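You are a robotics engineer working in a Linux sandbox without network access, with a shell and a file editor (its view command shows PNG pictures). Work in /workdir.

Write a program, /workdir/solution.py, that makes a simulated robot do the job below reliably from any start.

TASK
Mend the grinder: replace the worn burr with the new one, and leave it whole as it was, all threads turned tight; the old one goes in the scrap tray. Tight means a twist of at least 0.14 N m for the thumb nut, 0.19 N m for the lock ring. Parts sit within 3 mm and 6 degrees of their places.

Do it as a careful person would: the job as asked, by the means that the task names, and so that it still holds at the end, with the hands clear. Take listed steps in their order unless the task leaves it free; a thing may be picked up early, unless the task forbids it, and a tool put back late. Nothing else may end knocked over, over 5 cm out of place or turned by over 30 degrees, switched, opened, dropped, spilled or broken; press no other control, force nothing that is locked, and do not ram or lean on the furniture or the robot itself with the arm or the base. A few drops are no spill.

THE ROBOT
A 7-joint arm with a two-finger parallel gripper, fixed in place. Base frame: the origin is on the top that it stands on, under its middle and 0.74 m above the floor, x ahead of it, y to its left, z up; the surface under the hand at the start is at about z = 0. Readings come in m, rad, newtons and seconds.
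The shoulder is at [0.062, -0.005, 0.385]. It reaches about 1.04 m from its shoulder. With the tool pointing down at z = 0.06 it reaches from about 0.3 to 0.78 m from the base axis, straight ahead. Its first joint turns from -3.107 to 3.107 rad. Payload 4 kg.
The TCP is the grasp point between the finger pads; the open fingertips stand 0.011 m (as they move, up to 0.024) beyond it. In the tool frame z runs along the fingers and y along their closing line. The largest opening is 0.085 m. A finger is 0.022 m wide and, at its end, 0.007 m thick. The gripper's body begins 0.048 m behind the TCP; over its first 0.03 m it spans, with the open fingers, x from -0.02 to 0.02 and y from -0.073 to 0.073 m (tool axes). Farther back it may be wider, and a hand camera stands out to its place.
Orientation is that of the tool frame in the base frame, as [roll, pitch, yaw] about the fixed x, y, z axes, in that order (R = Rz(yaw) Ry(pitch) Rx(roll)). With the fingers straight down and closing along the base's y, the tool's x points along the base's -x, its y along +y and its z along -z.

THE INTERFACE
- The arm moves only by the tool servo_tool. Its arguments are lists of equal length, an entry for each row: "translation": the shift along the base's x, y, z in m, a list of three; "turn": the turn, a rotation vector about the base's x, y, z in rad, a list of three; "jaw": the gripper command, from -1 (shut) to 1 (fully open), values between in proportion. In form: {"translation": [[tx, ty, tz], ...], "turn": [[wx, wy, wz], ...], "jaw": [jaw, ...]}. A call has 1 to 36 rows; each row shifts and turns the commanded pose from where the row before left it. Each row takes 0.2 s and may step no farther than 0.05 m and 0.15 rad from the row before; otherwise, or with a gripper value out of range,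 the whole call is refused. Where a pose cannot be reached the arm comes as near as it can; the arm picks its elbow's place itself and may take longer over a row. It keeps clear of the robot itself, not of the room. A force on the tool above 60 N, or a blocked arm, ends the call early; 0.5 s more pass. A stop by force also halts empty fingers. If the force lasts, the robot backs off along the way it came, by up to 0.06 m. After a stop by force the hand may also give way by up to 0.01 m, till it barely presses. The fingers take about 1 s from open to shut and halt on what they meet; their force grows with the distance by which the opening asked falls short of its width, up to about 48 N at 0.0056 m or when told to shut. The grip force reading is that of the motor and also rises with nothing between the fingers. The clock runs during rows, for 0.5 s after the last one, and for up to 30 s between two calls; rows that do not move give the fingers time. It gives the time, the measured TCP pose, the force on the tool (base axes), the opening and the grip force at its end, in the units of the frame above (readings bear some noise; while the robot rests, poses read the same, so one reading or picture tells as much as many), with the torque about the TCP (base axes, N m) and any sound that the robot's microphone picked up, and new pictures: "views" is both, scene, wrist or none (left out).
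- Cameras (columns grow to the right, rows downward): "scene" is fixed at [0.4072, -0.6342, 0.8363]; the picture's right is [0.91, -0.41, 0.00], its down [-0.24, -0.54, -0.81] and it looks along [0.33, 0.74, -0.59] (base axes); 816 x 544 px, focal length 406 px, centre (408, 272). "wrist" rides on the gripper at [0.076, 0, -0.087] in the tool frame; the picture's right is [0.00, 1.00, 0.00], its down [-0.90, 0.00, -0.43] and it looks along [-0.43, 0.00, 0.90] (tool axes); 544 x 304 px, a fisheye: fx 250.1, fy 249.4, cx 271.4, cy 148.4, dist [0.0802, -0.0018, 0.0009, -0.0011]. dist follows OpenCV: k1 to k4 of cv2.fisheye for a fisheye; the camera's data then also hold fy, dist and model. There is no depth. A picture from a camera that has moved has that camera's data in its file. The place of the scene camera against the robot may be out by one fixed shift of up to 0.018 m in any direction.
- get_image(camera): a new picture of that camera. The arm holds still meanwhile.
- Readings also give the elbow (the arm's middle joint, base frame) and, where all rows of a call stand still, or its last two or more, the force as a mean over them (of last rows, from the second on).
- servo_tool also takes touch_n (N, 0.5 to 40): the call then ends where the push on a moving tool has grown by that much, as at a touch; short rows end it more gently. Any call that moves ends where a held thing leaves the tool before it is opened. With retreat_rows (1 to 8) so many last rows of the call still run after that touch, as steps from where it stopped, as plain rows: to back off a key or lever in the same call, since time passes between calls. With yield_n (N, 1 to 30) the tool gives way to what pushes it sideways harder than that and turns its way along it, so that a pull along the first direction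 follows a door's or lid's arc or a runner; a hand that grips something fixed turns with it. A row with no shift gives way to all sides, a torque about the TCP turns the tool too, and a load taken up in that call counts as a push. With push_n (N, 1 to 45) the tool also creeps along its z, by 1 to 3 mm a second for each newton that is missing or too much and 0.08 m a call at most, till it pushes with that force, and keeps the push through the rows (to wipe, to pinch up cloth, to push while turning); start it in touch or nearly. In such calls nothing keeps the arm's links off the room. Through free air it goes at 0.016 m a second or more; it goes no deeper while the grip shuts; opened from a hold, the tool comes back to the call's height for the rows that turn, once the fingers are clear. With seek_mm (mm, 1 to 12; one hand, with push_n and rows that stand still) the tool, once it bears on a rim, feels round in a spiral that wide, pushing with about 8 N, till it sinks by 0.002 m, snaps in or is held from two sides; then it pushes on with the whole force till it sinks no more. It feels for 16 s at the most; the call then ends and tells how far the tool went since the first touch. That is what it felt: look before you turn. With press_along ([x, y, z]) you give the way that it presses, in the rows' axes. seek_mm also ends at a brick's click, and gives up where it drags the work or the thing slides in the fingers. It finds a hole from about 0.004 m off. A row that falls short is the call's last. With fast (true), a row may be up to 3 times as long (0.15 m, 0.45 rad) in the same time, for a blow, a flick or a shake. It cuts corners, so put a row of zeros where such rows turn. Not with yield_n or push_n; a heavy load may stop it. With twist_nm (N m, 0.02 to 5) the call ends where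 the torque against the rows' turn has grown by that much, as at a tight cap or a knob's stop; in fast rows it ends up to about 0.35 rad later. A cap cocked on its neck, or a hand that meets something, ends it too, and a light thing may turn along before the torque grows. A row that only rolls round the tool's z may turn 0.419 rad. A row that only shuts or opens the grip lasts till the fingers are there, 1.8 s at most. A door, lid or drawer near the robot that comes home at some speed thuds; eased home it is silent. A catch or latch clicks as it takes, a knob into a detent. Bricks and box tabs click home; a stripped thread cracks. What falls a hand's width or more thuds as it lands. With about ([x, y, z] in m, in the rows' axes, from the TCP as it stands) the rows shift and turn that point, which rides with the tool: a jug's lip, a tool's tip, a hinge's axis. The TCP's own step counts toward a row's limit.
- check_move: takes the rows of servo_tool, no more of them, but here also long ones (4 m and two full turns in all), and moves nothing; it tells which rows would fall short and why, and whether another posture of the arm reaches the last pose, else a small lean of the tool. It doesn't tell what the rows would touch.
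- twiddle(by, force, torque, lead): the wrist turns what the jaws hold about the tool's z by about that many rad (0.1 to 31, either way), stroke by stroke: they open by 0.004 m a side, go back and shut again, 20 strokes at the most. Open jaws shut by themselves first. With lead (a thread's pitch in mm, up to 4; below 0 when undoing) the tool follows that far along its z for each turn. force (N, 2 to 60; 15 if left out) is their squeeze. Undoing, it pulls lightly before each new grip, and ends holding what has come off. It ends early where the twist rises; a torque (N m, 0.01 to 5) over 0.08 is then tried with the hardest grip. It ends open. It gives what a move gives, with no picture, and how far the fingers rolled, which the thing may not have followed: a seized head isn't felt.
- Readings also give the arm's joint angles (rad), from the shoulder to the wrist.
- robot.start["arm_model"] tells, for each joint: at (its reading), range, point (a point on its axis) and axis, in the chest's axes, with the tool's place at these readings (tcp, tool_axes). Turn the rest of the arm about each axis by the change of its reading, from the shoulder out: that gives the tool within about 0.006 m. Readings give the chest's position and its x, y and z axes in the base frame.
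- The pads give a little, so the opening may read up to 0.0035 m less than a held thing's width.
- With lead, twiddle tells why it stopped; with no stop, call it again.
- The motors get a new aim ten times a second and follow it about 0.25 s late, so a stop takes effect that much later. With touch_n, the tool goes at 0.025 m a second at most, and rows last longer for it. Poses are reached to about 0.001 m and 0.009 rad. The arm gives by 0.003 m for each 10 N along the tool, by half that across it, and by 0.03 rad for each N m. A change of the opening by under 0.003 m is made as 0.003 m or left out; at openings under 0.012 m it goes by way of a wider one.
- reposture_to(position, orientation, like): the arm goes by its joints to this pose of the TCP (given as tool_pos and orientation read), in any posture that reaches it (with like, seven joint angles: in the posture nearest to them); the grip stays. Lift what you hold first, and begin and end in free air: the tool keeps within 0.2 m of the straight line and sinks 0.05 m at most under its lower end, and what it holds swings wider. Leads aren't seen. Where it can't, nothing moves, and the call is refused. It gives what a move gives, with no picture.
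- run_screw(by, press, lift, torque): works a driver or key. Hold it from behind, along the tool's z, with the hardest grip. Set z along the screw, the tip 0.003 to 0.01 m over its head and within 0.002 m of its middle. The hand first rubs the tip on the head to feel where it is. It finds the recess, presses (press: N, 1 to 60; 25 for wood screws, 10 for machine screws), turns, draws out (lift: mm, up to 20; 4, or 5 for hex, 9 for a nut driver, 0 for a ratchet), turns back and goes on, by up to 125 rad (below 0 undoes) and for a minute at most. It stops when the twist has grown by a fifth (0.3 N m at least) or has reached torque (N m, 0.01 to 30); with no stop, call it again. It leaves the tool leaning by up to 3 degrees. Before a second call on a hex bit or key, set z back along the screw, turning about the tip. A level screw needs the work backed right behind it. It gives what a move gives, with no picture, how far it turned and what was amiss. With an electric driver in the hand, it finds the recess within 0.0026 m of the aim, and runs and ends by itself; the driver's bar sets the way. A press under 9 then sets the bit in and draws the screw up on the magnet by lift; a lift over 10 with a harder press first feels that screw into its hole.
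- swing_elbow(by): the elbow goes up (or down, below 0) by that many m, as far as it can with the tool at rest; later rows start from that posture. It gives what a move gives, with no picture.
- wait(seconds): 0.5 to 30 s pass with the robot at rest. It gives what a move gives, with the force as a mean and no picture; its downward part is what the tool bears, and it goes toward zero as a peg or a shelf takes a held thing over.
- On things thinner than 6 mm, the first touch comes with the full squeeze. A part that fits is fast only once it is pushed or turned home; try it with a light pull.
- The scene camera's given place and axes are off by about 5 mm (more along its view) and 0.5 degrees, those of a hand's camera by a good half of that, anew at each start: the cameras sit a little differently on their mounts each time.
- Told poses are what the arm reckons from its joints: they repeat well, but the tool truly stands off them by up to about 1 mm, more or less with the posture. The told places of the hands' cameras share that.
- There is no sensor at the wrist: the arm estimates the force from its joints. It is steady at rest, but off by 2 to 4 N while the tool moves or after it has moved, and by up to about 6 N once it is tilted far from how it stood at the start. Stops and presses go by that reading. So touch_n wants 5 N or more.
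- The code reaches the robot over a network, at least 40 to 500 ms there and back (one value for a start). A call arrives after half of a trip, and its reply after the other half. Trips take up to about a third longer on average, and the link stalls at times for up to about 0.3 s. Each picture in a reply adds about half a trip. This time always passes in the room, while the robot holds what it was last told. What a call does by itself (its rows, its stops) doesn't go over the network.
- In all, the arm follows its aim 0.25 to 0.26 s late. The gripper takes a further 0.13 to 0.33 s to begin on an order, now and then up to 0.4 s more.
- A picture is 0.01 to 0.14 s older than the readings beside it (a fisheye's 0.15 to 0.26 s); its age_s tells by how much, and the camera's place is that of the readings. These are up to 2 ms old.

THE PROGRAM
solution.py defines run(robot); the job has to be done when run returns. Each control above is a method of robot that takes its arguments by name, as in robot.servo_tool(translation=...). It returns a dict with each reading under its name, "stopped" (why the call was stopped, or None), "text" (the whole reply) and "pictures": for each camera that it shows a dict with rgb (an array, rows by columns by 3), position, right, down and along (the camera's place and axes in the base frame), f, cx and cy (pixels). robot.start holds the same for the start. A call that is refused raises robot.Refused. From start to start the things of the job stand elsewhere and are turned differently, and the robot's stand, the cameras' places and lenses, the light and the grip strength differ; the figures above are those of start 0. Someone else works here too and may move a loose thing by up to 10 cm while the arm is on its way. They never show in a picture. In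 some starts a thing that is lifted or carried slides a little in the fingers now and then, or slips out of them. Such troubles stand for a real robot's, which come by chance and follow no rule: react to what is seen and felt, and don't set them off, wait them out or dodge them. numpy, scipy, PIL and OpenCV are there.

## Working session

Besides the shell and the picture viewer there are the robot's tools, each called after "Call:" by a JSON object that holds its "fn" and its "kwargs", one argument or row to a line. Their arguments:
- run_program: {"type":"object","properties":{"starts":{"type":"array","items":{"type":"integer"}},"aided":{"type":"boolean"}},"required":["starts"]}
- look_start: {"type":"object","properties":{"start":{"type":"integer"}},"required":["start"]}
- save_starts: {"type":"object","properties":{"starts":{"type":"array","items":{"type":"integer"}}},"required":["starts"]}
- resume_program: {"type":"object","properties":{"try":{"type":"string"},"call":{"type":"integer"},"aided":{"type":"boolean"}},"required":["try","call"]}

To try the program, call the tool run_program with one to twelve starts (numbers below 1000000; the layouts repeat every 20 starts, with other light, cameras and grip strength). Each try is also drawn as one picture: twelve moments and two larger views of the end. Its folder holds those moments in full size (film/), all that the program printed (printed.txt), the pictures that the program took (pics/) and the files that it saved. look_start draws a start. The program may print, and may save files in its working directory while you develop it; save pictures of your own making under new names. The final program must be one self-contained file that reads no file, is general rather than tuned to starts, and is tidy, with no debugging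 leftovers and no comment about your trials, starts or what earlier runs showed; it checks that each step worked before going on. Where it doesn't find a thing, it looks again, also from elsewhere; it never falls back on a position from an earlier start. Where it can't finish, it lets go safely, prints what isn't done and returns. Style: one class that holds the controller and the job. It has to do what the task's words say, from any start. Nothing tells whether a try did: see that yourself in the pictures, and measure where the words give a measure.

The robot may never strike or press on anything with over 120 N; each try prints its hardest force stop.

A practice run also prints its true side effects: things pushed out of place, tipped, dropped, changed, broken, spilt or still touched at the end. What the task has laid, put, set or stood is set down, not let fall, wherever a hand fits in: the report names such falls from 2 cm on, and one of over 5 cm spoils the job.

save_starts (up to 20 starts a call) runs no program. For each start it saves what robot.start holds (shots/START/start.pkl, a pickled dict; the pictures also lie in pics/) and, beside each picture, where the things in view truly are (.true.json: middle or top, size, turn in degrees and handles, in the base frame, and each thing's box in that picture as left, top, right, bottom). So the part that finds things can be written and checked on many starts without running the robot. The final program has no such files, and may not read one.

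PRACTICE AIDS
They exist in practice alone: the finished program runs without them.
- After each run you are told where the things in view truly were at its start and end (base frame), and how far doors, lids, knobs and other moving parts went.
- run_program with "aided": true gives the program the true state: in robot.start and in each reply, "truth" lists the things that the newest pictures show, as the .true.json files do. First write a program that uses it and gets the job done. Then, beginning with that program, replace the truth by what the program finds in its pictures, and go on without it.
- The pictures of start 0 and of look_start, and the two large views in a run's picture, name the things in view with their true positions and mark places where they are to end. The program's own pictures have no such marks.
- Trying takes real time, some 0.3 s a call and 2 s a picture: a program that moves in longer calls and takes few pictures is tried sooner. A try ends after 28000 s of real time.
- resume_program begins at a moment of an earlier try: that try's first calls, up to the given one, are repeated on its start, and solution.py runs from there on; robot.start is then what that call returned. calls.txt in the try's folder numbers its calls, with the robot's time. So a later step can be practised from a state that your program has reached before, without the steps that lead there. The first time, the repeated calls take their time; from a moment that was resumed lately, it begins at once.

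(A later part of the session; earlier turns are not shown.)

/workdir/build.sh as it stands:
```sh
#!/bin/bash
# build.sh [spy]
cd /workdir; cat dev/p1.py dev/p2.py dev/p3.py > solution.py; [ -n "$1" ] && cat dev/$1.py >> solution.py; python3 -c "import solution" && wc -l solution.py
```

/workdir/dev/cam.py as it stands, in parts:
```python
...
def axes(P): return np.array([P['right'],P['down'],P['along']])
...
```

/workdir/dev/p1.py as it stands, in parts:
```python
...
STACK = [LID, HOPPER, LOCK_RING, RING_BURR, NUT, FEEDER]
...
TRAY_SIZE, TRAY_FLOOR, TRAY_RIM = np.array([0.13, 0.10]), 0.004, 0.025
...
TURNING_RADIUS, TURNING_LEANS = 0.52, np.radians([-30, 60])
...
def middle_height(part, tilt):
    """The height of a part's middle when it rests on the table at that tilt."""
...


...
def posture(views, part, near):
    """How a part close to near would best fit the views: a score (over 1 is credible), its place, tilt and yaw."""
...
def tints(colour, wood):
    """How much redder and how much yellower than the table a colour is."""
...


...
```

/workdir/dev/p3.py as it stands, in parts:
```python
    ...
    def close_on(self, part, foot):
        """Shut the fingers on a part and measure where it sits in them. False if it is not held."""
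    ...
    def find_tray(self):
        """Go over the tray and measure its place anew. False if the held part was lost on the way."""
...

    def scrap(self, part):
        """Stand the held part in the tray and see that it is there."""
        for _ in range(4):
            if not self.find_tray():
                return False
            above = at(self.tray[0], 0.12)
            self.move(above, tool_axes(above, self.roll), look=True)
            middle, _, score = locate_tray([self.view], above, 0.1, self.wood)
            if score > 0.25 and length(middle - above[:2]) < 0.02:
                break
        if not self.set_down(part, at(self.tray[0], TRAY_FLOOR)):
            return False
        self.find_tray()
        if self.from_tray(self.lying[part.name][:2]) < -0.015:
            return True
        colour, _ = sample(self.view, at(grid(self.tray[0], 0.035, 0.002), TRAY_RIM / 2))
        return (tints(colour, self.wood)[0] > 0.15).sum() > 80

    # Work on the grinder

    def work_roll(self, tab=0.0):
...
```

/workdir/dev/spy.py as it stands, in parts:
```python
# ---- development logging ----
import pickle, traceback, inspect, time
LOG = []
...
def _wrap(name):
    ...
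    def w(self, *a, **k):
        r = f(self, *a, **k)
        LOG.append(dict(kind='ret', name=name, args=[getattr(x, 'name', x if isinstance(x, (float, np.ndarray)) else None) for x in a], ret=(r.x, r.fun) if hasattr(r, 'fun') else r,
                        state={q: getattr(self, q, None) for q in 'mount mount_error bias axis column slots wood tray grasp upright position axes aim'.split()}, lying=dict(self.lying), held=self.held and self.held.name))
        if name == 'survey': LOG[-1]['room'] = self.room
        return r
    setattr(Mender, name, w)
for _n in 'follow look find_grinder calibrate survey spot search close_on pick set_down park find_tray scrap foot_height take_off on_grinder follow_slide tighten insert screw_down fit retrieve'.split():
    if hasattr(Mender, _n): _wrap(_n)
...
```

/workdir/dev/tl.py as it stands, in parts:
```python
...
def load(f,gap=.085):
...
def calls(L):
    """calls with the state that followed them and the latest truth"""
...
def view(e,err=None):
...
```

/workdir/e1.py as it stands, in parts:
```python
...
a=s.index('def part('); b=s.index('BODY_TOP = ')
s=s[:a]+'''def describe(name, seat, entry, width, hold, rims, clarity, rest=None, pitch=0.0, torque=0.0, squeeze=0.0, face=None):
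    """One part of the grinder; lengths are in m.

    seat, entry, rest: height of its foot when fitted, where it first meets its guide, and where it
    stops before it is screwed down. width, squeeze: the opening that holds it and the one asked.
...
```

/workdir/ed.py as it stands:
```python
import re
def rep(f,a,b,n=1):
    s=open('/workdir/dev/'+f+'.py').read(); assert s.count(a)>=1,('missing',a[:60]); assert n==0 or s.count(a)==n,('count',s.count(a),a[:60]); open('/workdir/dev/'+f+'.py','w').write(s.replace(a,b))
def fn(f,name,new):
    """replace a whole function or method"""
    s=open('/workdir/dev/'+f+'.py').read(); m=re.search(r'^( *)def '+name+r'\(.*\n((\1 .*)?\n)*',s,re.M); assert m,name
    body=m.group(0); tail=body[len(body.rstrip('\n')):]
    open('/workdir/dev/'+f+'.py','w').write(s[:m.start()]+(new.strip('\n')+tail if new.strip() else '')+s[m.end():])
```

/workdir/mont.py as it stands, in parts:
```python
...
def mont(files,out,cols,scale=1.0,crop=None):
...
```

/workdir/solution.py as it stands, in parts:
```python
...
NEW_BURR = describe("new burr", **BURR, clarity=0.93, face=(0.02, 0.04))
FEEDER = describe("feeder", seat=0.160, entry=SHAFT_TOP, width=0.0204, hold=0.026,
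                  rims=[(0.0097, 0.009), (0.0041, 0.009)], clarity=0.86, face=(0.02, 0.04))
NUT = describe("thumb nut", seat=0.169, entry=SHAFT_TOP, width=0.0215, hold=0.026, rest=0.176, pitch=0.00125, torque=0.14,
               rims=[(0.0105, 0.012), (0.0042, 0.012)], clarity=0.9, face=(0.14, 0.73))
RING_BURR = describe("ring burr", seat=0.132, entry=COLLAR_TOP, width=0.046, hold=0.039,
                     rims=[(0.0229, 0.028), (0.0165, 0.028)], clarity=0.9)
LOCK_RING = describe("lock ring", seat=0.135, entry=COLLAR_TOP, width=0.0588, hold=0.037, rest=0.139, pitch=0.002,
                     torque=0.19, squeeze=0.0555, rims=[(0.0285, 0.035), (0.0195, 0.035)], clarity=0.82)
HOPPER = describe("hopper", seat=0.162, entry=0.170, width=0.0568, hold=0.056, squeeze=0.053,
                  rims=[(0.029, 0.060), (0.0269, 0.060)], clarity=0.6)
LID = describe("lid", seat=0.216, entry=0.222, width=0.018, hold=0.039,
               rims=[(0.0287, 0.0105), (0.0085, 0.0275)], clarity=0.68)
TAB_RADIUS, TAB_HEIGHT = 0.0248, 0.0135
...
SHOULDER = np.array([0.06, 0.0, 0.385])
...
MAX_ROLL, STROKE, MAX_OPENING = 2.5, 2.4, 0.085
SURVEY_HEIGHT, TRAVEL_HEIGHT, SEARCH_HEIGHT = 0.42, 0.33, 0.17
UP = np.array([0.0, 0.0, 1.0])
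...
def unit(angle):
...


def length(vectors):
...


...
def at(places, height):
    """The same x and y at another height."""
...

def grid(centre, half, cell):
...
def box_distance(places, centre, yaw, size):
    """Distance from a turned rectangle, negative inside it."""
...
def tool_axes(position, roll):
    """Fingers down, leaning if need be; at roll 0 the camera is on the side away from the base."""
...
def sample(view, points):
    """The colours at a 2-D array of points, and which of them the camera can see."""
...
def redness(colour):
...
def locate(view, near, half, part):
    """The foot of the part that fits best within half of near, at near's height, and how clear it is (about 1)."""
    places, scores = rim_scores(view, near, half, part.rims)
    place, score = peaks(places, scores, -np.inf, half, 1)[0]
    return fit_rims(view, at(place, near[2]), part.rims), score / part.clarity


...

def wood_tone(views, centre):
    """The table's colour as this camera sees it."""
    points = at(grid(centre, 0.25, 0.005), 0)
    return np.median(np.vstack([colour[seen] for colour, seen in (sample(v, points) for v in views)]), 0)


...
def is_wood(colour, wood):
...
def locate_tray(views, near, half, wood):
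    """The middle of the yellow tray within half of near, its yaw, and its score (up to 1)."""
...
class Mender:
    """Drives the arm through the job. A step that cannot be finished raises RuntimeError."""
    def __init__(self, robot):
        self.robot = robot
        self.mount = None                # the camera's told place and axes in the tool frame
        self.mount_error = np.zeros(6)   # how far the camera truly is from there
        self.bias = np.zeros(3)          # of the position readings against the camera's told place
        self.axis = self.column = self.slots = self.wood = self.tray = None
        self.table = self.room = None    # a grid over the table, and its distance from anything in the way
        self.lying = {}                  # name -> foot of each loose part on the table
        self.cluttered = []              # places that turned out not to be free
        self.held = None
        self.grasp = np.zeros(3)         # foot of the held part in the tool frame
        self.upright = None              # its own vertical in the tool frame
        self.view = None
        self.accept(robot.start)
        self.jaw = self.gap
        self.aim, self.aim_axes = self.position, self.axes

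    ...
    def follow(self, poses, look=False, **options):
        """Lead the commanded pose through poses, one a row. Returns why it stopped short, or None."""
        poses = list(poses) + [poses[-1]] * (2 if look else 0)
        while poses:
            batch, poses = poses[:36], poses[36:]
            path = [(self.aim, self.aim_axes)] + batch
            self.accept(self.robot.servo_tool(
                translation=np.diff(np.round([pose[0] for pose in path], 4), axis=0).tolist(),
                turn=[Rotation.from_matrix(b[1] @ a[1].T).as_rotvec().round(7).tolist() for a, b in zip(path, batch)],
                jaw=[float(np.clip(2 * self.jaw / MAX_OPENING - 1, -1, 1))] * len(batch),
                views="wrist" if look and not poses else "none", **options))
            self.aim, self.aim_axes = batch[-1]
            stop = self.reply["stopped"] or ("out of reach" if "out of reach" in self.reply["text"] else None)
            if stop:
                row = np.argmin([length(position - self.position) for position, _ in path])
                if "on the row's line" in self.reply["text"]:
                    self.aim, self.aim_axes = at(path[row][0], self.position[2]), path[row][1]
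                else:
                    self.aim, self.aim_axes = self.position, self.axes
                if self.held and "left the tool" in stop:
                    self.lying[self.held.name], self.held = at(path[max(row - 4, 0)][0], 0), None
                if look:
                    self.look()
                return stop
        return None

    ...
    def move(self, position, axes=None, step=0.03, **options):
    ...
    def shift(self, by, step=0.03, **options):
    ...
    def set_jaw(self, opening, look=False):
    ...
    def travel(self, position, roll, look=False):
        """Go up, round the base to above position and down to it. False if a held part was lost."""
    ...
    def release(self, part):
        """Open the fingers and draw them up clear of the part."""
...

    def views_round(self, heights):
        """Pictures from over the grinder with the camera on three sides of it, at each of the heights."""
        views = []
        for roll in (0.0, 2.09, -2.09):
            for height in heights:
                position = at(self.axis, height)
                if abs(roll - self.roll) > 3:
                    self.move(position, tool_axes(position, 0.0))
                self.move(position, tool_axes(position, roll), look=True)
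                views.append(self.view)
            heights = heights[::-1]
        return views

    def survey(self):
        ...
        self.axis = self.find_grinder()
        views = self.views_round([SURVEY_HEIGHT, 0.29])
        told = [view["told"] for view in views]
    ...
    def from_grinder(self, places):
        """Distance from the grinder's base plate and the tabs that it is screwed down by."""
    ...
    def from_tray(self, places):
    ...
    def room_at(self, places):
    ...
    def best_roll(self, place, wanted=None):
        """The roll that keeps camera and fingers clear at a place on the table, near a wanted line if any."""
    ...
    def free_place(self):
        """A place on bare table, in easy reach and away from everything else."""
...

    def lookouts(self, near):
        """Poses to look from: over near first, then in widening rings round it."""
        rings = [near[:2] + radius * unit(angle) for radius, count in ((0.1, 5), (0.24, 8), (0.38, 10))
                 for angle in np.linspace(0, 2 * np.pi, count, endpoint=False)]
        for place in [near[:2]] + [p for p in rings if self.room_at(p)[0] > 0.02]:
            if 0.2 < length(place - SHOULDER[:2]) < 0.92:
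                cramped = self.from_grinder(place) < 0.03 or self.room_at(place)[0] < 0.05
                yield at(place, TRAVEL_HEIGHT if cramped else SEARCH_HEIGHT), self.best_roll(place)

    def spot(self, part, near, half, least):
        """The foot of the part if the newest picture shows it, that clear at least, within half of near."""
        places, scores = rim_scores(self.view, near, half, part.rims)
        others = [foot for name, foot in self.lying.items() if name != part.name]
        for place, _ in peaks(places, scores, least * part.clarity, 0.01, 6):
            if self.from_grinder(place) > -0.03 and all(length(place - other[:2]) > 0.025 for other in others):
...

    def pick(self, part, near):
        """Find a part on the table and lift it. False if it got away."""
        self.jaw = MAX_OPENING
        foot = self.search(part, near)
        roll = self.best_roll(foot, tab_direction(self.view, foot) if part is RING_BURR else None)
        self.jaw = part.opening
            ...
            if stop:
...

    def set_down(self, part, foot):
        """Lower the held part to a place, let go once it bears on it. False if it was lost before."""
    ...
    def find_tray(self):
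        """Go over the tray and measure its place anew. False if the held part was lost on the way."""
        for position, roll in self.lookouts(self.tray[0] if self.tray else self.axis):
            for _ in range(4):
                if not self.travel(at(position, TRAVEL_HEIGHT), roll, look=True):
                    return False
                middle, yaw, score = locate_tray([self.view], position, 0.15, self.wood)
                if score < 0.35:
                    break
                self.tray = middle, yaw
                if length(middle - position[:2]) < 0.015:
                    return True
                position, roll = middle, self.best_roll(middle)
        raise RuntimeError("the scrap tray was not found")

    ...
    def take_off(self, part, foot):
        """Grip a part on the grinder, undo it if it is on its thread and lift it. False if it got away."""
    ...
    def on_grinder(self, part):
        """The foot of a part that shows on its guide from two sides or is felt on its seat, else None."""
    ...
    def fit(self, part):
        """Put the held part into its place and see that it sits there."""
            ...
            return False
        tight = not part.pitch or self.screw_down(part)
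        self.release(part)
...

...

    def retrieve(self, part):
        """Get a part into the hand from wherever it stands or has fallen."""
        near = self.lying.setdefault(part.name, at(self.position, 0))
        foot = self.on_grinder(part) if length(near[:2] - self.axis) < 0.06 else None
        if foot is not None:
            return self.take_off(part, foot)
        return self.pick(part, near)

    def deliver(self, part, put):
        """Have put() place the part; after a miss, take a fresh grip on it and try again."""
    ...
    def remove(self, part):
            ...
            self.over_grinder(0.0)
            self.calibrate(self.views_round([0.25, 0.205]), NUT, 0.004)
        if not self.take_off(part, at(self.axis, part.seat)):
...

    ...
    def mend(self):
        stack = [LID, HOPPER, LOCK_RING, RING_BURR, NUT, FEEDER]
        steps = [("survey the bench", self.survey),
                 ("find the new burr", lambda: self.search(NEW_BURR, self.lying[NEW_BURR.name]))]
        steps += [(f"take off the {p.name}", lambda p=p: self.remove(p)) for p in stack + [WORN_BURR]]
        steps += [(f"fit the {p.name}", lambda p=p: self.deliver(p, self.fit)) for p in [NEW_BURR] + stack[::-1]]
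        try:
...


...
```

```bash
cd /workdir && cat > e4.py <<'E'
from ed import *
rep('p1','''def wood_tone(''','''def tabs_on_top(views, near):
    """Whether the ring burr stands on its head: only then do all views show red just beside its upper face."""
    beside = at(TAB_RADIUS * unit(np.radians(np.arange(360)))[None], RING_BURR.height - 0.002)
    reds = [redness(sample(view, locate(view, near, 0.003, RING_BURR)[0] + beside)[0]) for view in views]
    return np.min(reds, 0).sum() > 7


def wood_tone(''')
rep('p2','''        self.cluttered = []              # places that turned out not to be free
''','''        self.fallen = {}                 # name -> tilt to assume for a part that fell, if it looks upright
        self.cluttered = []              # places that are not to be used
''')
rep('p2','''                    self.lying[self.held.name], self.held = at(path[max(row - 4, 0)][0], 0), None
''','''                    self.lose(path[max(row - 4, 0)][0])
''')
fn('p2','holding','''
    def lose(self, place):
        """Note that the held part got away at about that place."""
        self.lying[self.held.name] = at(place, 0)
        self.fallen[self.held.name] = 0.0
        self.held = None

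    def holding(self):
        """Whether the part is still between the fingers."""
        if self.held and (abs(self.gap - self.held.width) > 0.0028 or self.gap < self.jaw + 0.0015):
            self.lose(self.position)
        return self.held is not None
''')
rep('p2','''        return fit
''','')
fn('p2','views_round','''
    def views_round(self, place, heights):
        """Pictures from over a place with the camera on three sides of it, at each of the heights."""
        views = []
        for roll in (0.0, 2.09, -2.09):
            for height in heights:
                position = at(place, height)
                if abs(roll - self.roll) > 3:
                    self.move(position, tool_axes(position, 0.0))
                self.move(position, tool_axes(position, roll), look=True)
                views.append(self.view)
            heights = heights[::-1]
        return views
''')
rep('p2','self.views_round([SURVEY','self.views_round(self.axis, [SURVEY')
rep('p3','self.views_round([0.25','self.views_round(self.axis, [0.25')
fn('p3','lookouts','''
    def lookouts(self, near):
        """Places to look from: near itself, then widening rings round it."""
        rings = [near[:2] + radius * unit(angle) for radius, count in ((0.13, 6), (0.28, 10), (0.42, 14))
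                 for angle in np.linspace(0, 2 * np.pi, count, endpoint=False)]
        places = [near[:2]] + [place for place in rings if self.room_at(place)[0] > 0.02]
        return [place for place in places if 0.2 < length(place - SHOULDER[:2]) < 0.92]

    def perch(self, place, room):
        """The point over a place to look from: low where the hand has that much room, else clear of what is there."""
        if self.room_at(place[:2])[0] < room:
            return at(place, TRAVEL_HEIGHT)
        return at(place, SEARCH_HEIGHT if self.from_grinder(place[:2]) > room / 2 else LID.seat + LID.height)
''')
fn('p3','search','''
    def glance(self, part, near):
        """Go over near and return the foot of the part if it stands upright about there, else None."""
        self.travel(self.perch(near, 0.06), self.best_roll(near), look=True)
        foot = self.spot(part, near, 0.012, 0.7)
        return self.spot(part, near, 0.13, 0.78) if foot is None else foot

    def search(self, part, near, ignored=()):
        """Look round near, from all sides, for a part in any posture. Returns its place, tilt and yaw."""
        others = [foot[:2] for name, foot in self.lying.items() if name != part.name] + list(ignored)
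        for place in self.lookouts(near):
            for half in (0.08, 0.0):
                above = self.perch(place, 0.11)
                self.travel(above, 0.0)
                views = self.views_round(place, [above[2]])
                fits = [posture(views, part, tile) for tile in grid(place, half, 0.04).reshape(-1, 2)]
                fits = [fit for fit in fits if fit[0] > (0.85 if half else 1.0) and self.from_grinder(fit[1]) > -0.03
                        and self.room_at(fit[1])[0] > 0 and all(length(fit[1] - other) > 0.045 for other in others)]
                if not fits:
                    break
                _, place, tilt, yaw = max(fits, key=lambda fit: fit[0] + (fit[3] is None and fit[0] > 1))
            else:
                if part is RING_BURR and not tilt and tabs_on_top(views, at(place, 0)):
                    tilt = np.pi
                self.lying[part.name] = at(place, 0)
                return place, tilt, yaw
        raise RuntimeError(f"the {part.name} was not found on the table")

    def find(self, part):
        """Go over a loose part and return its foot, standing it up first if it has fallen over."""
        missed = []
        for attempt in range(8):
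            if attempt or part.name in self.fallen:
                place, tilt, yaw = self.search(part, self.lying[part.name], missed[1:])
                tilt = tilt or self.fallen.get(part.name)
                if tilt:
                    missed += [] if self.stand_up(part, place, tilt, yaw) else [place]
                    continue
            foot = self.glance(part, self.lying[part.name])
            if foot is not None:
                self.lying[part.name] = foot
                return foot
        raise RuntimeError(f"the {part.name} could not be stood upright")

    def clear_lane(self, part):
        """Free a strip of table that points away from the base, for the hand to lean in; returns where to turn."""
        outward = unit(np.radians(np.arange(-150, 150)))
        lanes = SHOULDER[:2] + outward[:, None] * (TURNING_RADIUS + np.linspace(-0.3, 0.1, 11))[:, None]
        margin = np.min([self.from_grinder(lanes).min(1) - 0.075, self.room_at(lanes[:, 2:]).min(1) - 0.085,
                         self.from_tray(lanes[:, 5:]).min(1) - 0.05], 0)
        in_the_way = [(other, length(lanes[:, 4:] - self.lying[other.name][:2]).min(1) < other.radius + 0.07)
                      for other in STACK + [NEW_BURR] if other is not part and other.name in self.lying]
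        best = np.argmax(np.minimum(200 * margin, 5 * margin) - sum(blocks for _, blocks in in_the_way))
        if margin[best] < -0.025:
            raise RuntimeError(f"there is no room to turn the {part.name} over")
        self.cluttered += list(lanes[best, 4:])
        for other, blocks in in_the_way:
            if blocks[best]:
                self.deliver(other, self.park)
        self.cluttered = [place for place in self.cluttered if length(lanes[best] - place).min() > 0]
        return SHOULDER[:2] + TURNING_RADIUS * outward[best]

    def seize(self, part, middle, axes):
        """Come down on a part that is not upright, take it across its middle and lift it. False on a miss."""
        reach = 0.024 - np.clip(min(part.radius, part.height / 2) - 0.0075, 0, 0.012)
        grip = at(middle, max(middle[2], 0.0085)) - reach * axes[:, 2]
        self.jaw = opening = min(2 * part.radius + 0.03, MAX_OPENING)
        if self.move(grip + UP * 0.07, axes, 0.01) or self.move(grip, step=0.005, touch_n=8):
            return False
        self.set_jaw(part.squeeze)
        if self.gap < max(part.radius * 1.3, self.jaw + 0.0015):
            self.set_jaw(opening)
            return False
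        self.held = SimpleNamespace(**dict(vars(part), width=self.gap, opening=opening))
        self.grasp, self.upright = (at(middle, 0) - self.position) @ self.axes, UP @ self.axes
        self.shift(UP * 0.04, 0.008)
        return self.holding()

    def stand_up(self, part, place, tilt, yaw):
        """Take a fallen part to a clear place and right it there by quarter turns. False if it could not be taken."""
        station = self.clear_lane(part)
        roll = self.best_roll(place, yaw)
        self.travel(self.perch(place, 0.06), roll)
        if not self.seize(part, at(place, middle_height(part, tilt)), tool_axes(at(place, 0.06), roll)):
            return False
        leans = TURNING_LEANS[::1 if yaw is None or np.cos(yaw - self.heading) > 0 else -1]
        self.fallen[part.name] = 0.0
        if self.travel(at(station, 0.12), 0.0, look=True) and self.set_down(self.held, at(station, 0)):
            for angle in [tilt] if tilt < np.pi else [tilt, np.radians(part.tilts[0])]:
                before, after = (tool_axes(station, 0.0, lean) for lean in leans)
                if not self.seize(part, at(station, middle_height(part, angle)), before):
                    break
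                arm = (self.foot + UP * middle_height(part, angle) - self.position) @ before
                self.move(self.aim + (before - after) @ arm, after, step=0.001)
                if self.holding():
                    self.shift(-UP * 0.07, 0.002, touch_n=6)
                self.release(self.held or part)
            self.move(at(station, 0.12), step=0.015)
            self.move(at(station, SEARCH_HEIGHT), tool_axes(station, 0.0, 0.0), 0.005)
        return True
''')
rep('p3','''    def pick(self, part, near):
        """Find a part on the table and lift it. False if it got away."""
        self.jaw = MAX_OPENING
        foot = self.search(part, near)
''','''    def pick(self, part):
        """Find a part on the table and lift it. False if it got away."""
        foot = self.find(part)
''')
rep('p3','''        for attempt in range(8):
''','''        for attempt in range(8):
            self.jaw = MAX_OPENING
''')
rep('p3','''        for position, roll in self.lookouts(self.tray[0] if self.tray else self.axis):
            for _ in range(4):
                if not self.travel(at(position, TRAVEL_HEIGHT), roll, look=True):
                    return False
                middle, yaw, score = locate_tray([self.view], position, 0.15, self.wood)
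''','''        for place in self.lookouts(self.tray[0] if self.tray else self.axis):
            for _ in range(4):
                if not self.travel(at(place, TRAVEL_HEIGHT), self.best_roll(place), look=True):
                    return False
                middle, yaw, score = locate_tray([self.view], place, 0.15, self.wood)
''')
rep('p3','''                if length(middle - position[:2]) < 0.015:
                    return True
                position, roll = middle, self.best_roll(middle)
''','''                if length(middle - place) < 0.015:
                    return True
                place = middle
''')
fn('p3','retrieve','''
    def retrieve(self, part):
        """Get a part into the hand from wherever it stands or has fallen."""
        near = self.lying.setdefault(part.name, at(self.position, 0))
        foot = self.on_grinder(part) if length(near[:2] - self.axis) < 0.06 else None
        return self.pick(part) if foot is None else self.take_off(part, foot)
''')
rep('p3','''        tight = not part.pitch or''','''        if part is NUT and part.name in self.fallen and self.foot[2] < part.rest - 0.003:
            self.fallen[part.name] = np.pi  # only a nut that is on its head slides over the thread
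            self.shift(UP * 0.025, 0.003)
            return False
        tight = not part.pitch or''')
rep('p3','''        stack = [LID, HOPPER, LOCK_RING, RING_BURR, NUT, FEEDER]
        steps = [("survey the bench", self.survey),
                 ("find the new burr", lambda: self.search(NEW_BURR, self.lying[NEW_BURR.name]))]
''','''        steps = [("survey the bench", self.survey), ("find the new burr", lambda: self.find(NEW_BURR))]
''')
rep('p3','in stack +','in STACK +'); rep('p3','+ stack[::-1]','+ STACK[::-1]')
rep('spy',"spot search close_on","spot search glance find clear_lane seize stand_up close_on")
rep('spy',"grasp upright position","grasp upright cluttered fallen position")
rep('spy',"{q: getattr(self, q, None) for","{q: copy.copy(getattr(self, q, None)) for")
rep('spy',"import pickle,","import copy, pickle,")
E
python3 e4.py && ./build.sh && cat > t8.py <<'E'
from dev.tl import *
import solution as S
C=calls(log('022_start40'))
for n in (45,81):
    vs=[view(e) for e in C[n:n+6] if 'pic' in e and e['stack'][-1]=='test'][:3]; near=at(C[n]['T']['ring burr']['centre'],0)
    beside = at(TAB_RADIUS * unit(np.radians(np.arange(360)))[None], RING_BURR.height - 0.002)
    reds = [redness(sample(v, locate(v, near, 0.003, RING_BURR)[0] + beside)[0]) for v in vs]; print(n,[r.sum() for r in reds],np.min(reds,0).sum())
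D=pickle.load(open('v/surveys.pkl','rb'))
for run,d in D.items():
    m=S.Mender.__new__(S.Mender); vars(m).update(d['st']); m.table=T=grid(m.axis,.52,.004)
    W=[is_wood(c,m.wood)&s for c,s in (sample(v,at(T,0)) for v in d['V'])]
    known=(m.from_grinder(T)<.025)|(m.from_tray(T)<.015); bare=np.any([ndimage.uniform_filter(w*1.0,15)>.75 for w in W],0)
    blocked=ndimage.binary_opening(~bare&~known,iterations=3)|(box_distance(T,(0.02,0),0.0,(0.23,0.32))<0)
    m.room=ndimage.distance_transform_edt(np.pad(~blocked[1:-1,1:-1],1))*.004
    if not d['parks']: continue
    nb=d['parks']['new burr']; m.lying={'new burr':nb}; m.cluttered=[]
    for p in S.STACK: m.lying[p.name]=at(m.free_place(),0)
    far=max(length(f[:2]-m.axis) for k,f in m.lying.items() if k!='new burr'); moved=[]
    def dl(o,_):
        m.lying.pop(o.name); pl=m.free_place(); m.lying[o.name]=at(pl,0); moved.append((round(float(m.room_at(pl)[0]),2),round(float(m.from_grinder(pl)),2)))
    m.deliver=dl
    try: st=m.clear_lane(S.WORN_BURR)
    except RuntimeError as e: st=e
    print(run,'burr room %.3f grinder %.3f far %.2f'%(m.room_at(nb[:2])[0],m.from_grinder(nb[:2]),far),st,moved)
E
python3 t8.py
```

```text
1195 solution.py
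45 [np.float32(22.022705), np.float32(15.642789), np.float32(29.442251)] 7.793703
81 [np.float32(16.150606), np.float32(15.223777)] 14.732048
019_start21 burr room 0.124 grinder 0.109 far 0.27 [0.58 0.01] [(0.34, 0.11), (0.11, 0.27)]
019_start23 burr room 0.235 grinder 0.078 far 0.30 [ 0.58 -0.03] [(0.11, 0.21)]
019_start24 burr room 0.106 grinder 0.149 far 0.28 [ 0.39 -0.4 ] [(0.2, 0.1), (0.2, 0.1)]
019_start25 burr room 0.081 grinder 0.084 far 0.25 [ 0.02 -0.52] [(0.11, 0.27), (0.1, 0.1)]
019_start26 burr room 0.257 grinder 0.044 far 0.25 [0.58 0.05] [(0.26, 0.2)]
019_start29 burr room 0.183 grinder 0.087 far 0.28 [0.58 0.03] [(0.13, 0.22), (0.24, 0.1), (0.09, 0.1)]
019_start30 burr room 0.166 grinder 0.203 far 0.27 [0.51 0.27] []
019_start31 burr room 0.133 grinder 0.068 far 0.40 [0.58 0.02] [(0.1, 0.1), (0.24, 0.1), (0.1, 0.24)]
019_start32 burr room 0.141 grinder 0.052 far 0.25 [ 0.57 -0.1 ] [(0.12, 0.22), (0.11, 0.23), (0.11, 0.29)]
019_start34 burr room 0.165 grinder 0.228 far 0.25 [0.38 0.41] [(0.27, 0.17)]
019_start35 burr room 0.123 grinder 0.068 far 0.28 [ 0.58 -0.01] [(0.23, 0.12), (0.1, 0.17)]
019_start36 burr room 0.186 grinder 0.142 far 0.27 [ 0.58 -0.01] [(0.13, 0.22)]
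020_start23 burr room 0.235 grinder 0.078 far 0.30 [ 0.58 -0.03] [(0.11, 0.21)]
020_start34 burr room 0.166 grinder 0.228 far 0.25 [0.38 0.41] [(0.27, 0.17)]
020_start36 burr room 0.186 grinder 0.141 far 0.29 [0.58 0.  ] [(0.32, 0.1), (0.1, 0.32)]
020_start37 burr room 0.112 grinder 0.101 far 0.25 [-0.09 -0.5 ] [(0.12, 0.22), (0.21, 0.17)]
020_start38 burr room 0.234 grinder 0.060 far 0.25 [ 0.58 -0.03] [(0.13, 0.21), (0.2, 0.13), (0.22, 0.1)]
020_start40 burr room 0.197 grinder 0.123 far 0.27 [ 0.57 -0.11] [(0.22, 0.22), (0.16, 0.21)]
020_start42 burr room 0.260 grinder 0.050 far 0.29 [0.58 0.01] [(0.11, 0.1), (0.1, 0.1)]
020_start48 burr room 0.068 grinder 0.058 far 0.25 [ 0.57 -0.09] [(0.26, 0.11), (0.11, 0.22), (0.11, 0.21)]
020_start50 burr room 0.174 grinder 0.204 far 0.27 [0.51 0.25] []
020_start53 burr room 0.126 grinder 0.057 far 0.26 [0.58 0.01] [(0.11, 0.21), (0.23, 0.16)]
020_start59 burr room 0.218 grinder 0.215 far 0.27 [-0.14 -0.48] []
```

```bash
cd /workdir && python3 - <<'E'
from dev.tl import *
C=calls(log('022_start40')); n=45
vs=[view(e) for e in C[n:n+6] if 'pic' in e and e['stack'][-1]=='test'][:3]; near=at(C[n]['T']['ring burr']['centre'],0)
for h in (.014,.018,.022,.024,.025,.026,.028):
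  o=[]
  for r in (.024,.0248,.0255):
    beside = at(r * unit(np.radians(np.arange(360)))[None], h)
    reds = [redness(sample(v, locate(v, near, 0.003, RING_BURR)[0] + beside)[0]) for v in vs]; o+=[np.min(reds,0).sum(),np.median(reds,0).sum()]
  print(h,np.array(o))
L=[]
for v in vs:
    im=sample(v,at(grid(locate(v, near, 0.003, RING_BURR)[0],.035,.00025),.025))[0]; L+=[u8(im),u8(np.dstack([redness(im)*255]*3))]
mont(L,'v/a.png',6)
E
```

```text
0.014 [ 0.   17.35  0.    9.12  0.    1.28]
0.018 [ 0.   20.47  0.   18.73  0.   10.91]
0.022 [ 0.   17.23  0.   19.62  0.   18.12]
0.024 [ 0.   13.68  1.07 17.29  5.6  21.  ]
0.025 [ 0.   11.46  4.64 17.23  8.38 21.11]
0.026 [ 2.79  9.01  7.79 16.87  7.81 19.32]
0.028 [ 3.53 12.06  5.83 12.35  1.62 13.43]
```

View /workdir/v/a.png

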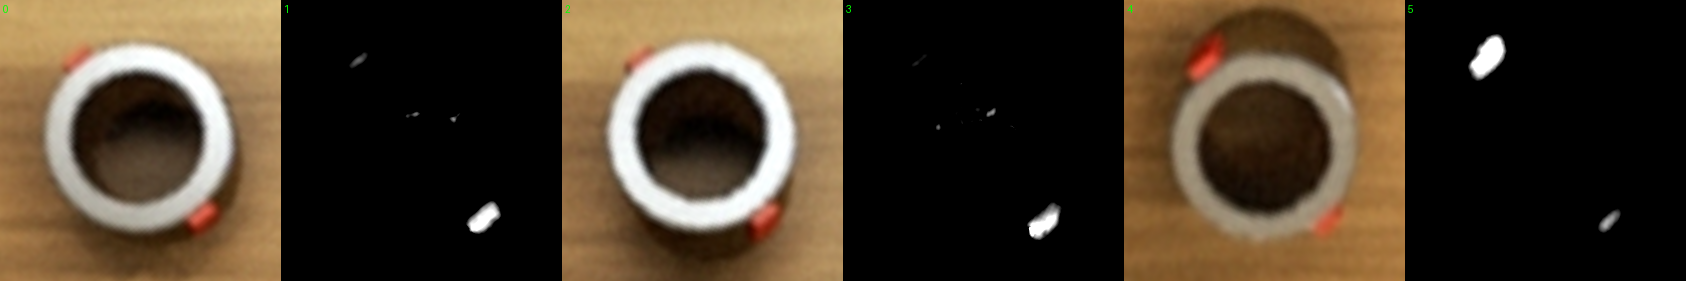

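```bash
cd /workdir && cat > e5.py <<'E'
from ed import *
fn('p1','tabs_on_top','''
def tabs_on_top(view, foot):
    """Whether the ring burr, seen from close by with a tab toward the camera, stands on its head."""
    circle = TAB_RADIUS * unit(np.radians(np.arange(360)))[None]
    low, high = (redness(sample(view, foot + at(circle, height))[0]).sum() for height in (0.005, 0.023))
    return high > low
''')
rep('p3','''                if part is RING_BURR and not tilt and tabs_on_top(views, at(place, 0)):
                    tilt = np.pi
''','')
rep('p3','''                return False
        if not self.close_on(part, foot):
            return False
        self.shift(UP * 0.03, 0.008)''','''                return False
        if part is RING_BURR and part.name in self.fallen and tabs_on_top(self.view, foot):
            self.fallen[part.name] = np.pi
            return False
        if not self.close_on(part, foot):
            return False
        self.shift(UP * 0.03, 0.008)''')
fn('p3','scrap','''
    def scrap(self, part):
        """Stand the held part in the tray and see that it is there."""
        for _ in range(4):
            if not self.find_tray():
                break
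            above = at(self.tray[0], 0.12)
            self.move(above, tool_axes(above, self.roll), look=True)
            middle, _, score = locate_tray([self.view], above, 0.1, self.wood)
            if score > 0.25 and length(middle - above[:2]) < 0.02:
                break
        if not (self.holding() and self.set_down(part, at(self.tray[0], TRAY_FLOOR))):
            near = self.lying[part.name]
            return self.from_tray(near[:2]) < 0.03 and self.from_tray(self.search(part, near)[0]) < -0.01
        self.find_tray()
        if self.from_tray(self.lying[part.name][:2]) < -0.015:
            return True
        colour, _ = sample(self.view, at(grid(self.tray[0], 0.035, 0.002), TRAY_RIM / 2))
        return (tints(colour, self.wood)[0] > 0.15).sum() > 80
''')
rep('p3','''        for attempt in range(8):
            self.jaw = MAX_OPENING
''','''        for attempt in range(8):
''')
rep('p3','''        self.travel(self.perch(near, 0.06), self.best''','''        self.jaw = MAX_OPENING
        self.travel(self.perch(near, 0.06), self.best''')
rep('p3','''        for place in self.lookouts(near):
            for half in''','''        self.jaw = MAX_OPENING
        for place in self.lookouts(near):
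            for half in''')
E
python3 e5.py; cat > dev/tumble0.py <<'E'
np.set_printoptions(precision=3, suppress=True, linewidth=200)
TN={'lid':'hopper lid','hopper':'bean hopper','feeder':'bean feeder'}
def truth(part):
    t=next((t for e in LOG[::-1] for t in e.get('truth') or [] if t['name']==TN.get(part.name,part.name)),None)
    return t and (t['centre'],t['tilt'])
DONE=set()
def _tumble(name):
    f=getattr(Mender,name)
    def w(m,part):
        if part.name in DONE: return f(m,part)
        DONE.add(part.name); rng=np.random.default_rng(int(abs(m.axis[0]*1e6))+len(DONE))
        pts=SHOULDER[:2]+unit(np.radians(np.arange(-150,150)))[:,None]*np.array([.56,.45,.35,.25])[:,None]
        mg=np.min([m.from_grinder(pts).min(1),m.room_at(pts[:,0])-.06,m.room_at(pts[:,2]),m.from_tray(pts[:,0])]+[length(pts[:,0]-o[:2]) for o in m.lying.values()],0)
        place=pts[mg.argmax(),0]
        if not m.travel(at(place,.17),0.): return False
        m.move(at(place,.15),tool_axes(place,0,rng.uniform(1.1,1.6)),.001); m.jaw=.085
        if m.held: m.lose(place)
        m.set_jaw(.085); m.move(at(place,.2),tool_axes(place,0,0),.003,look=True); print(m.robot.n,part.name,truth(part)[1],end='; ')
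        return False
    setattr(Mender,name,w)
for _n in ('park','scrap','fit'): _tumble(_n)
E
cat dev/spy.py dev/tumble0.py > dev/tumble.py; ./build.sh tumble; python3 - <<'E'
from dev.tl import *
import os
for run in sorted(r for r in os.listdir('runs') if r[:3] in('020',)):
    for e in calls(log(run)):
        for r in e['rets']:
            if r['name']=='spot' and r['args'][0]=='ring burr' and r['ret'] is not None and e['tool_pos'][2]<.05:
                v=view(e); circle = TAB_RADIUS * unit(np.radians(np.arange(360)))[None]
                print(run,np.array([redness(sample(v, r['ret'] + at(circle, h))[0]).sum() for h in (0.005, 0.023)]))
E
```

```text
1252 solution.py
020_start23 [24.02  0.  ]
020_start23 [23.09  0.  ]
020_start34 [27.23 30.51]
020_start36 [19.01  0.  ]
020_start37 [18.81  0.  ]
020_start38 [18.  0.]
020_start40 [20.38  0.  ]
020_start48 [19.47  0.  ]
020_start50 [24.76  0.98]
020_start53 [23.28  0.  ]
```

```bash
cd /workdir && python3 - <<'E'
from dev.tl import *
L=[]
for run in ('020_start34','020_start50'):
    for e in calls(log(run)):
        for r in e['rets']:
            if r['name']=='spot' and r['args'][0]=='ring burr' and r['ret'] is not None and e['tool_pos'][2]<.09:
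                v=view(e); im=v['rgb'][70:270,172:372]; L+=[cv2.resize(x,None,fx=2,fy=2) for x in (im,u8(np.dstack([redness(im*1.)*255]*3)))]
mont(L,'v/a.png',4)
E
```

```text
(no output)
```

View /workdir/v/a.png

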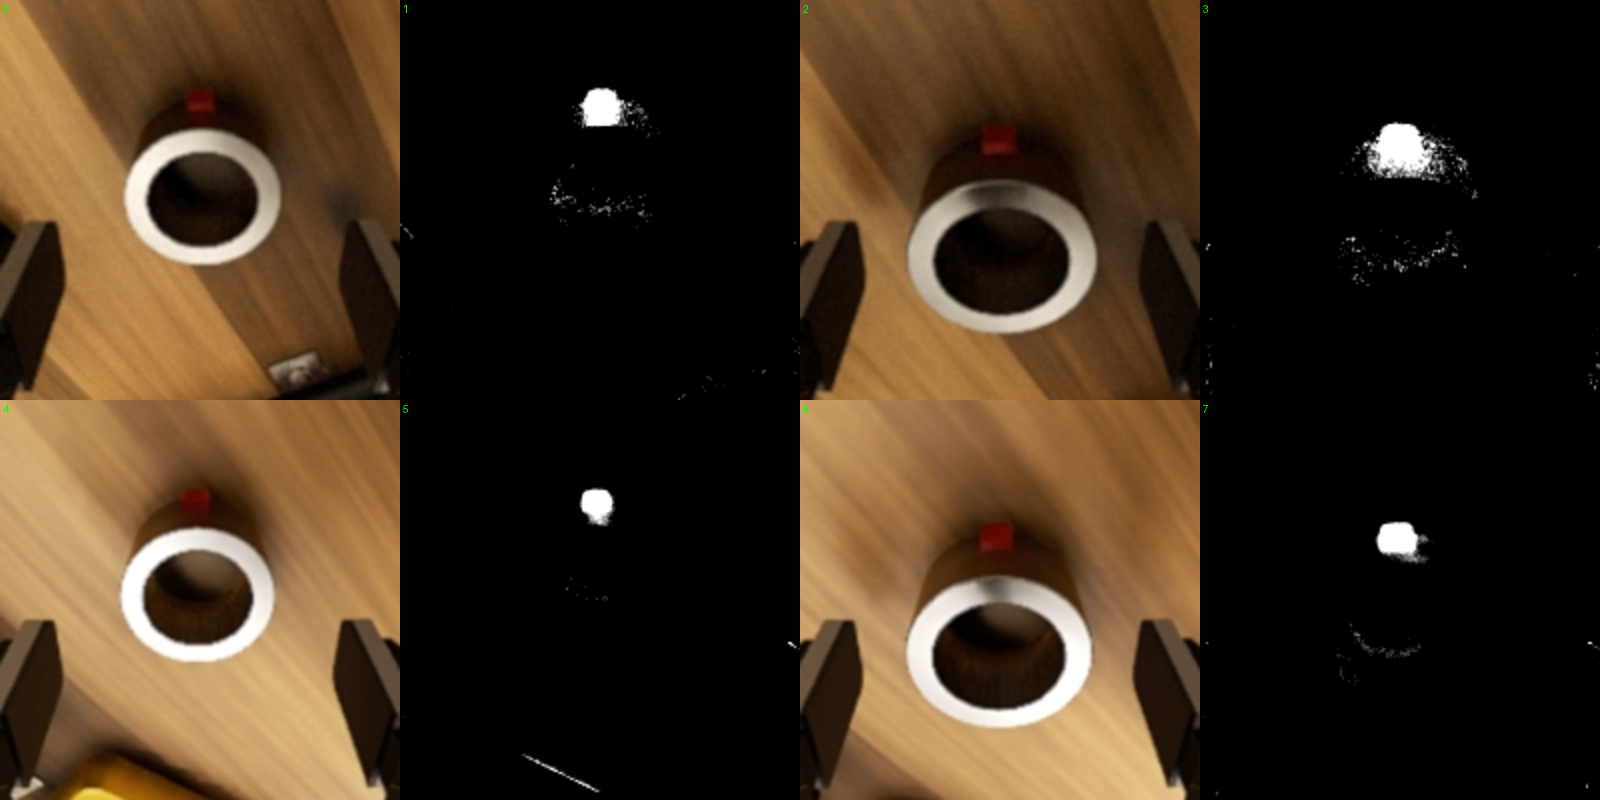

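```bash
cd /workdir && python3 - <<'E'
from ed import *
fn('p1','tabs_on_top','''
def tabs_on_top(view, foot):
    """Whether the ring burr, seen from close by with a tab toward the camera, stands on its head."""
    circle = TAB_RADIUS * unit(np.radians(np.arange(360)))
    colour, _ = sample(view, foot + [at(circle, 0.005), at(circle, RING_BURR.height - 0.005)])
    low, high = ndimage.uniform_filter1d(redness(colour) * colour[..., 0], 12, mode="wrap").max(1)
    return high > low
''')
from dev.tl import *
import os
for run in ('020_start34','020_start50','020_start23'):
    for e in calls(log(run)):
        for r in e['rets']:
            if r['name']=='spot' and r['args'][0]=='ring burr' and r['ret'] is not None and e['tool_pos'][2]<.05:
                v=view(e); circle = TAB_RADIUS * unit(np.radians(np.arange(360)))
                colour, _ = sample(v, r['ret'] + [at(circle, 0.005), at(circle, .023)]); print(ndimage.uniform_filter1d(redness(colour) * colour[..., 0], 12, mode="wrap").max(1),tabs_on_top(v,r['ret']))
E
./build.sh tumble
```

```text
[65.63 33.18] False
[93.84  4.24] False
[84.86  0.  ] False
[86.15  0.  ] False
1253 solution.py
```

Call:
{"fn": "run_program", "kwargs": {
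  "starts": [61,64,65,68,71,74],
  "aided": true
}}

```text
start 61: the program ran to its end; ended at 2176 s after 644 calls; force stops 0; side effects: none; picture: runs/024_start61/film.png
truly, at the start (base frame, m): new burr middle [0.256, 0.14, 0.013], turned 137.0 degrees; lock ring middle [0.44, 0.17, 0.153], turned 0.0 degrees; bean hopper middle [0.44, 0.17, 0.192], turned 0.0 degrees; hopper lid middle [0.44, 0.17, 0.23], turned 0.0 degrees; scrap tray top [0.622, 0.147, 0.004], turned -35.0 degrees; leaflet middle [0.06, 0.398, 0.133], turned 0.0 degrees
truly, at the end (base frame, m): new burr middle [0.256, 0.14, 0.013], turned 137.0 degrees; bean feeder middle [0.44, 0.17, 0.164], turned 0.0 degrees; thumb nut middle [0.44, 0.17, 0.175], turned 0.0 degrees; ring burr middle [0.495, 0.095, 0.023], turned 158.0 degrees; lock ring middle [0.547, 0.397, 0.018], turned -70.0 degrees; bean hopper middle [0.407, 0.414, 0.03], turned 159.0 degrees; hopper lid middle [0.619, 0.289, 0.014], turned 108.0 degrees; worn burr middle [0.44, 0.17, 0.147], turned 0.0 degrees; scrap tray top [0.622, 0.147, 0.004], turned -35.0 degrees; scrap tray middle [0.622, 0.147, 0.013], turned -35.0 degrees
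26 lid 0; 85 hopper 79; 232 lock ring 90; 379 ring burr 90; Stopped: row 1 steps farther than a row can; nothing moved. Not done: take off the ring burr, take off the thumb nut, take off the feeder, take off the worn burr, fit the new burr, fit the feeder, fit the thumb nut, fit the ring burr, fit the lock ring, fit the hopper, fit the lid.

start 64: the program ran to its end; ended at 1440 s after 562 calls; force stops 0; side effects: none; picture: runs/024_start64/film.png
truly, at the start (base frame, m): new burr middle [0.404, 0.096, 0.013], turned -132.0 degrees; lock ring middle [0.502, -0.12, 0.153], turned -45.0 degrees; bean hopper middle [0.502, -0.12, 0.192], turned -45.0 degrees; hopper lid middle [0.502, -0.12, 0.23], turned -45.0 degrees; scrap tray top [0.726, -0.323, 0.004], turned -37.0 degrees; leaflet middle [0.515, 0.269, 0.133], turned -32.0 degrees
truly, at the end (base frame, m): new burr middle [0.404, 0.096, 0.013], turned -132.0 degrees; bean feeder middle [0.502, -0.12, 0.165], turned -45.0 degrees; ring burr middle [0.274, -0.252, 0.014], turned -49.0 degrees; lock ring middle [0.391, -0.353, 0.018], turned -28.0 degrees; bean hopper middle [0.633, -0.232, 0.03], turned -31.0 degrees; hopper lid middle [0.482, -0.42, 0.014], turned -51.0 degrees; worn burr middle [0.502, -0.12, 0.147], turned -45.0 degrees; scrap tray top [0.747, -0.341, 0.004], turned -40.0 degrees; scrap tray middle [0.747, -0.341, 0.013], turned -40.0 degrees
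26 lid 0; 67 hopper 90; 181 lock ring 180; 264 ring burr 0; 397 thumb nut 0; Stopped: row 1 steps farther than a row can; nothing moved. Not done: take off the thumb nut, take off the feeder, take off the worn burr, fit the new burr, fit the feeder, fit the thumb nut, fit the ring burr, fit the lock ring, fit the hopper, fit the lid.

start 65: the program ran to its end; ended at 3167 s after 1180 calls; force stops 10, the hardest at 76 N; side effects: none; picture: runs/024_start65/film.png
truly, at the start (base frame, m): new burr middle [0.1, -0.239, 0.013], turned 124.0 degrees; lock ring middle [0.17, -0.39, 0.153], turned -90.0 degrees; bean hopper middle [0.17, -0.39, 0.192], turned -90.0 degrees; hopper lid middle [0.17, -0.39, 0.23], turned -90.0 degrees; scrap tray top [0.337, -0.61, 0.004], turned -127.0 degrees
truly, at the end (base frame, m): new burr middle [0.1, -0.239, 0.013], turned 124.0 degrees; bean feeder middle [-0.04, -0.706, 0.005], turned 85.0 degrees; thumb nut middle [0.09, -0.631, 0.006], turned 128.0 degrees; ring burr middle [-0.094, -0.29, 0.014], turned 107.0 degrees; lock ring middle [0.406, -0.487, 0.018], turned -108.0 degrees; bean hopper middle [0.19, -0.575, 0.03], turned -56.0 degrees; hopper lid middle [0.05, -0.53, 0.014], turned -101.0 degrees; worn burr middle [0.17, -0.39, 0.147], turned -89.0 degrees; scrap tray top [0.337, -0.61, 0.004], turned -127.0 degrees; scrap tray middle [0.337, -0.61, 0.013], turned -127.0 degrees
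26 lid 0; 68 hopper 90; 179 lock ring 180; 383 thumb nut 180; 905 feeder 180; Stopped: the feeder could not be stood upright. Not done: take off the feeder, take off the worn burr, fit the new burr, fit the feeder, fit the thumb nut, fit the ring burr, fit the lock ring, fit the hopper, fit the lid.

start 68: the program ran to its end; ended at 915 s after 299 calls; force stops 0; side effects: none; picture: runs/024_start68/film.png
truly, at the start (base frame, m): new burr middle [0.357, 0.26, 0.013], turned 81.0 degrees; lock ring middle [0.49, 0.12, 0.153], turned 0.0 degrees; bean hopper middle [0.49, 0.12, 0.192], turned 0.0 degrees; hopper lid middle [0.49, 0.12, 0.23], turned 0.0 degrees; scrap tray top [0.744, 0.262, 0.004], turned -20.0 degrees; leaflet middle [0.087, 0.371, 0.133], turned -9.0 degrees
truly, at the end (base frame, m): bean feeder middle [0.49, 0.12, 0.164], turned 0.0 degrees; thumb nut middle [0.49, 0.12, 0.175], turned 0.0 degrees; ring burr middle [0.49, 0.12, 0.146], turned 0.0 degrees; lock ring middle [0.49, 0.12, 0.153], turned 0.0 degrees; bean hopper middle [0.376, 0.203, 0.029], turned 33.0 degrees; hopper lid middle [0.678, 0.116, 0.014], turned -22.0 degrees; scrap tray top [0.752, 0.267, 0.004], turned -20.0 degrees; scrap tray middle [0.752, 0.267, 0.013], turned -20.0 degrees; purge grain carton middle [0.89, 0.55, 0.06], turned 3.0 degrees; purge grain carton middle [1.002, 0.542, 0.06], turned -4.0 degrees
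26 lid 0; 67 hopper 180; Stopped: row 1 steps farther than a row can; nothing moved. Not done: take off the hopper, take off the lock ring, take off the ring burr, take off the thumb nut, take off the feeder, take off the worn burr, fit the new burr, fit the feeder, fit the thumb nut, fit the ring burr, fit the lock ring, fit the hopper, fit the lid.

start 71: the program ran to its end; ended at 1836 s after 580 calls; force stops 0; side effects: burr ring on the floor; picture: runs/024_start71/film.png
truly, at the start (base frame, m): new burr middle [0.262, 0.193, 0.013], turned -31.0 degrees; lock ring middle [0.39, 0.27, 0.153], turned 0.0 degrees; bean hopper middle [0.39, 0.27, 0.192], turned 0.0 degrees; hopper lid middle [0.39, 0.27, 0.23], turned 0.0 degrees; scrap tray top [0.547, 0.271, 0.004], turned -8.0 degrees
truly, at the end (base frame, m): new burr middle [0.262, 0.193, 0.013], turned -31.0 degrees; thumb nut middle [0.39, 0.27, 0.175], turned 0.0 degrees; lock ring middle [0.622, 0.142, 0.018], turned -8.0 degrees; bean hopper middle [0.509, 0.132, 0.03], turned 0.0 degrees; hopper lid middle [0.39, 0.102, 0.014], turned 22.0 degrees; worn burr middle [0.39, 0.27, 0.147], turned 0.0 degrees; scrap tray top [0.54, 0.286, 0.004], turned -6.0 degrees
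26 lid 0; 67 hopper 90; 193 lock ring 180; 280 ring burr 103; Stopped: row 1 steps farther than a row can; nothing moved. Not done: take off the ring burr, take off the thumb nut, take off the feeder, take off the worn burr, fit the new burr, fit the feeder, fit the thumb nut, fit the ring burr, fit the lock ring, fit the hopper, fit the lid.

start 74: the program ran to its end; ended at 962 s after 332 calls; force stops 0; side effects: none; picture: runs/024_start74/film.png
truly, at the start (base frame, m): new burr middle [0.678, 0.33, 0.013], turned -87.0 degrees; lock ring middle [0.445, 0.134, 0.153], turned -135.0 degrees; bean hopper middle [0.445, 0.134, 0.192], turned -135.0 degrees; hopper lid middle [0.445, 0.134, 0.23], turned -135.0 degrees; scrap tray top [0.365, -0.182, 0.004], turned -149.0 degrees
truly, at the end (base frame, m): new burr middle [0.678, 0.33, 0.013], turned -87.0 degrees; thumb nut middle [0.445, 0.134, 0.175], turned -135.0 degrees; ring burr middle [0.719, -0.151, 0.014], turned 169.0 degrees; lock ring middle [0.578, 0.267, 0.018], turned -115.0 degrees; bean hopper middle [0.434, 0.32, 0.03], turned -162.0 degrees; hopper lid middle [0.33, 0.255, 0.014], turned -135.0 degrees; worn burr middle [0.445, 0.134, 0.147], turned -135.0 degrees; scrap tray top [0.365, -0.182, 0.004], turned -149.0 degrees
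26 lid 0; 93 hopper 90; 213 lock ring 76; 301 ring burr 0; Stopped: the arm was stopped on its way (out of reach). Not done: take off the ring burr, take off the thumb nut, take off the feeder, take off the worn burr, fit the new burr, fit the feeder, fit the thumb nut, fit the ring burr, fit the lock ring, fit the hopper, fit the lid.
```

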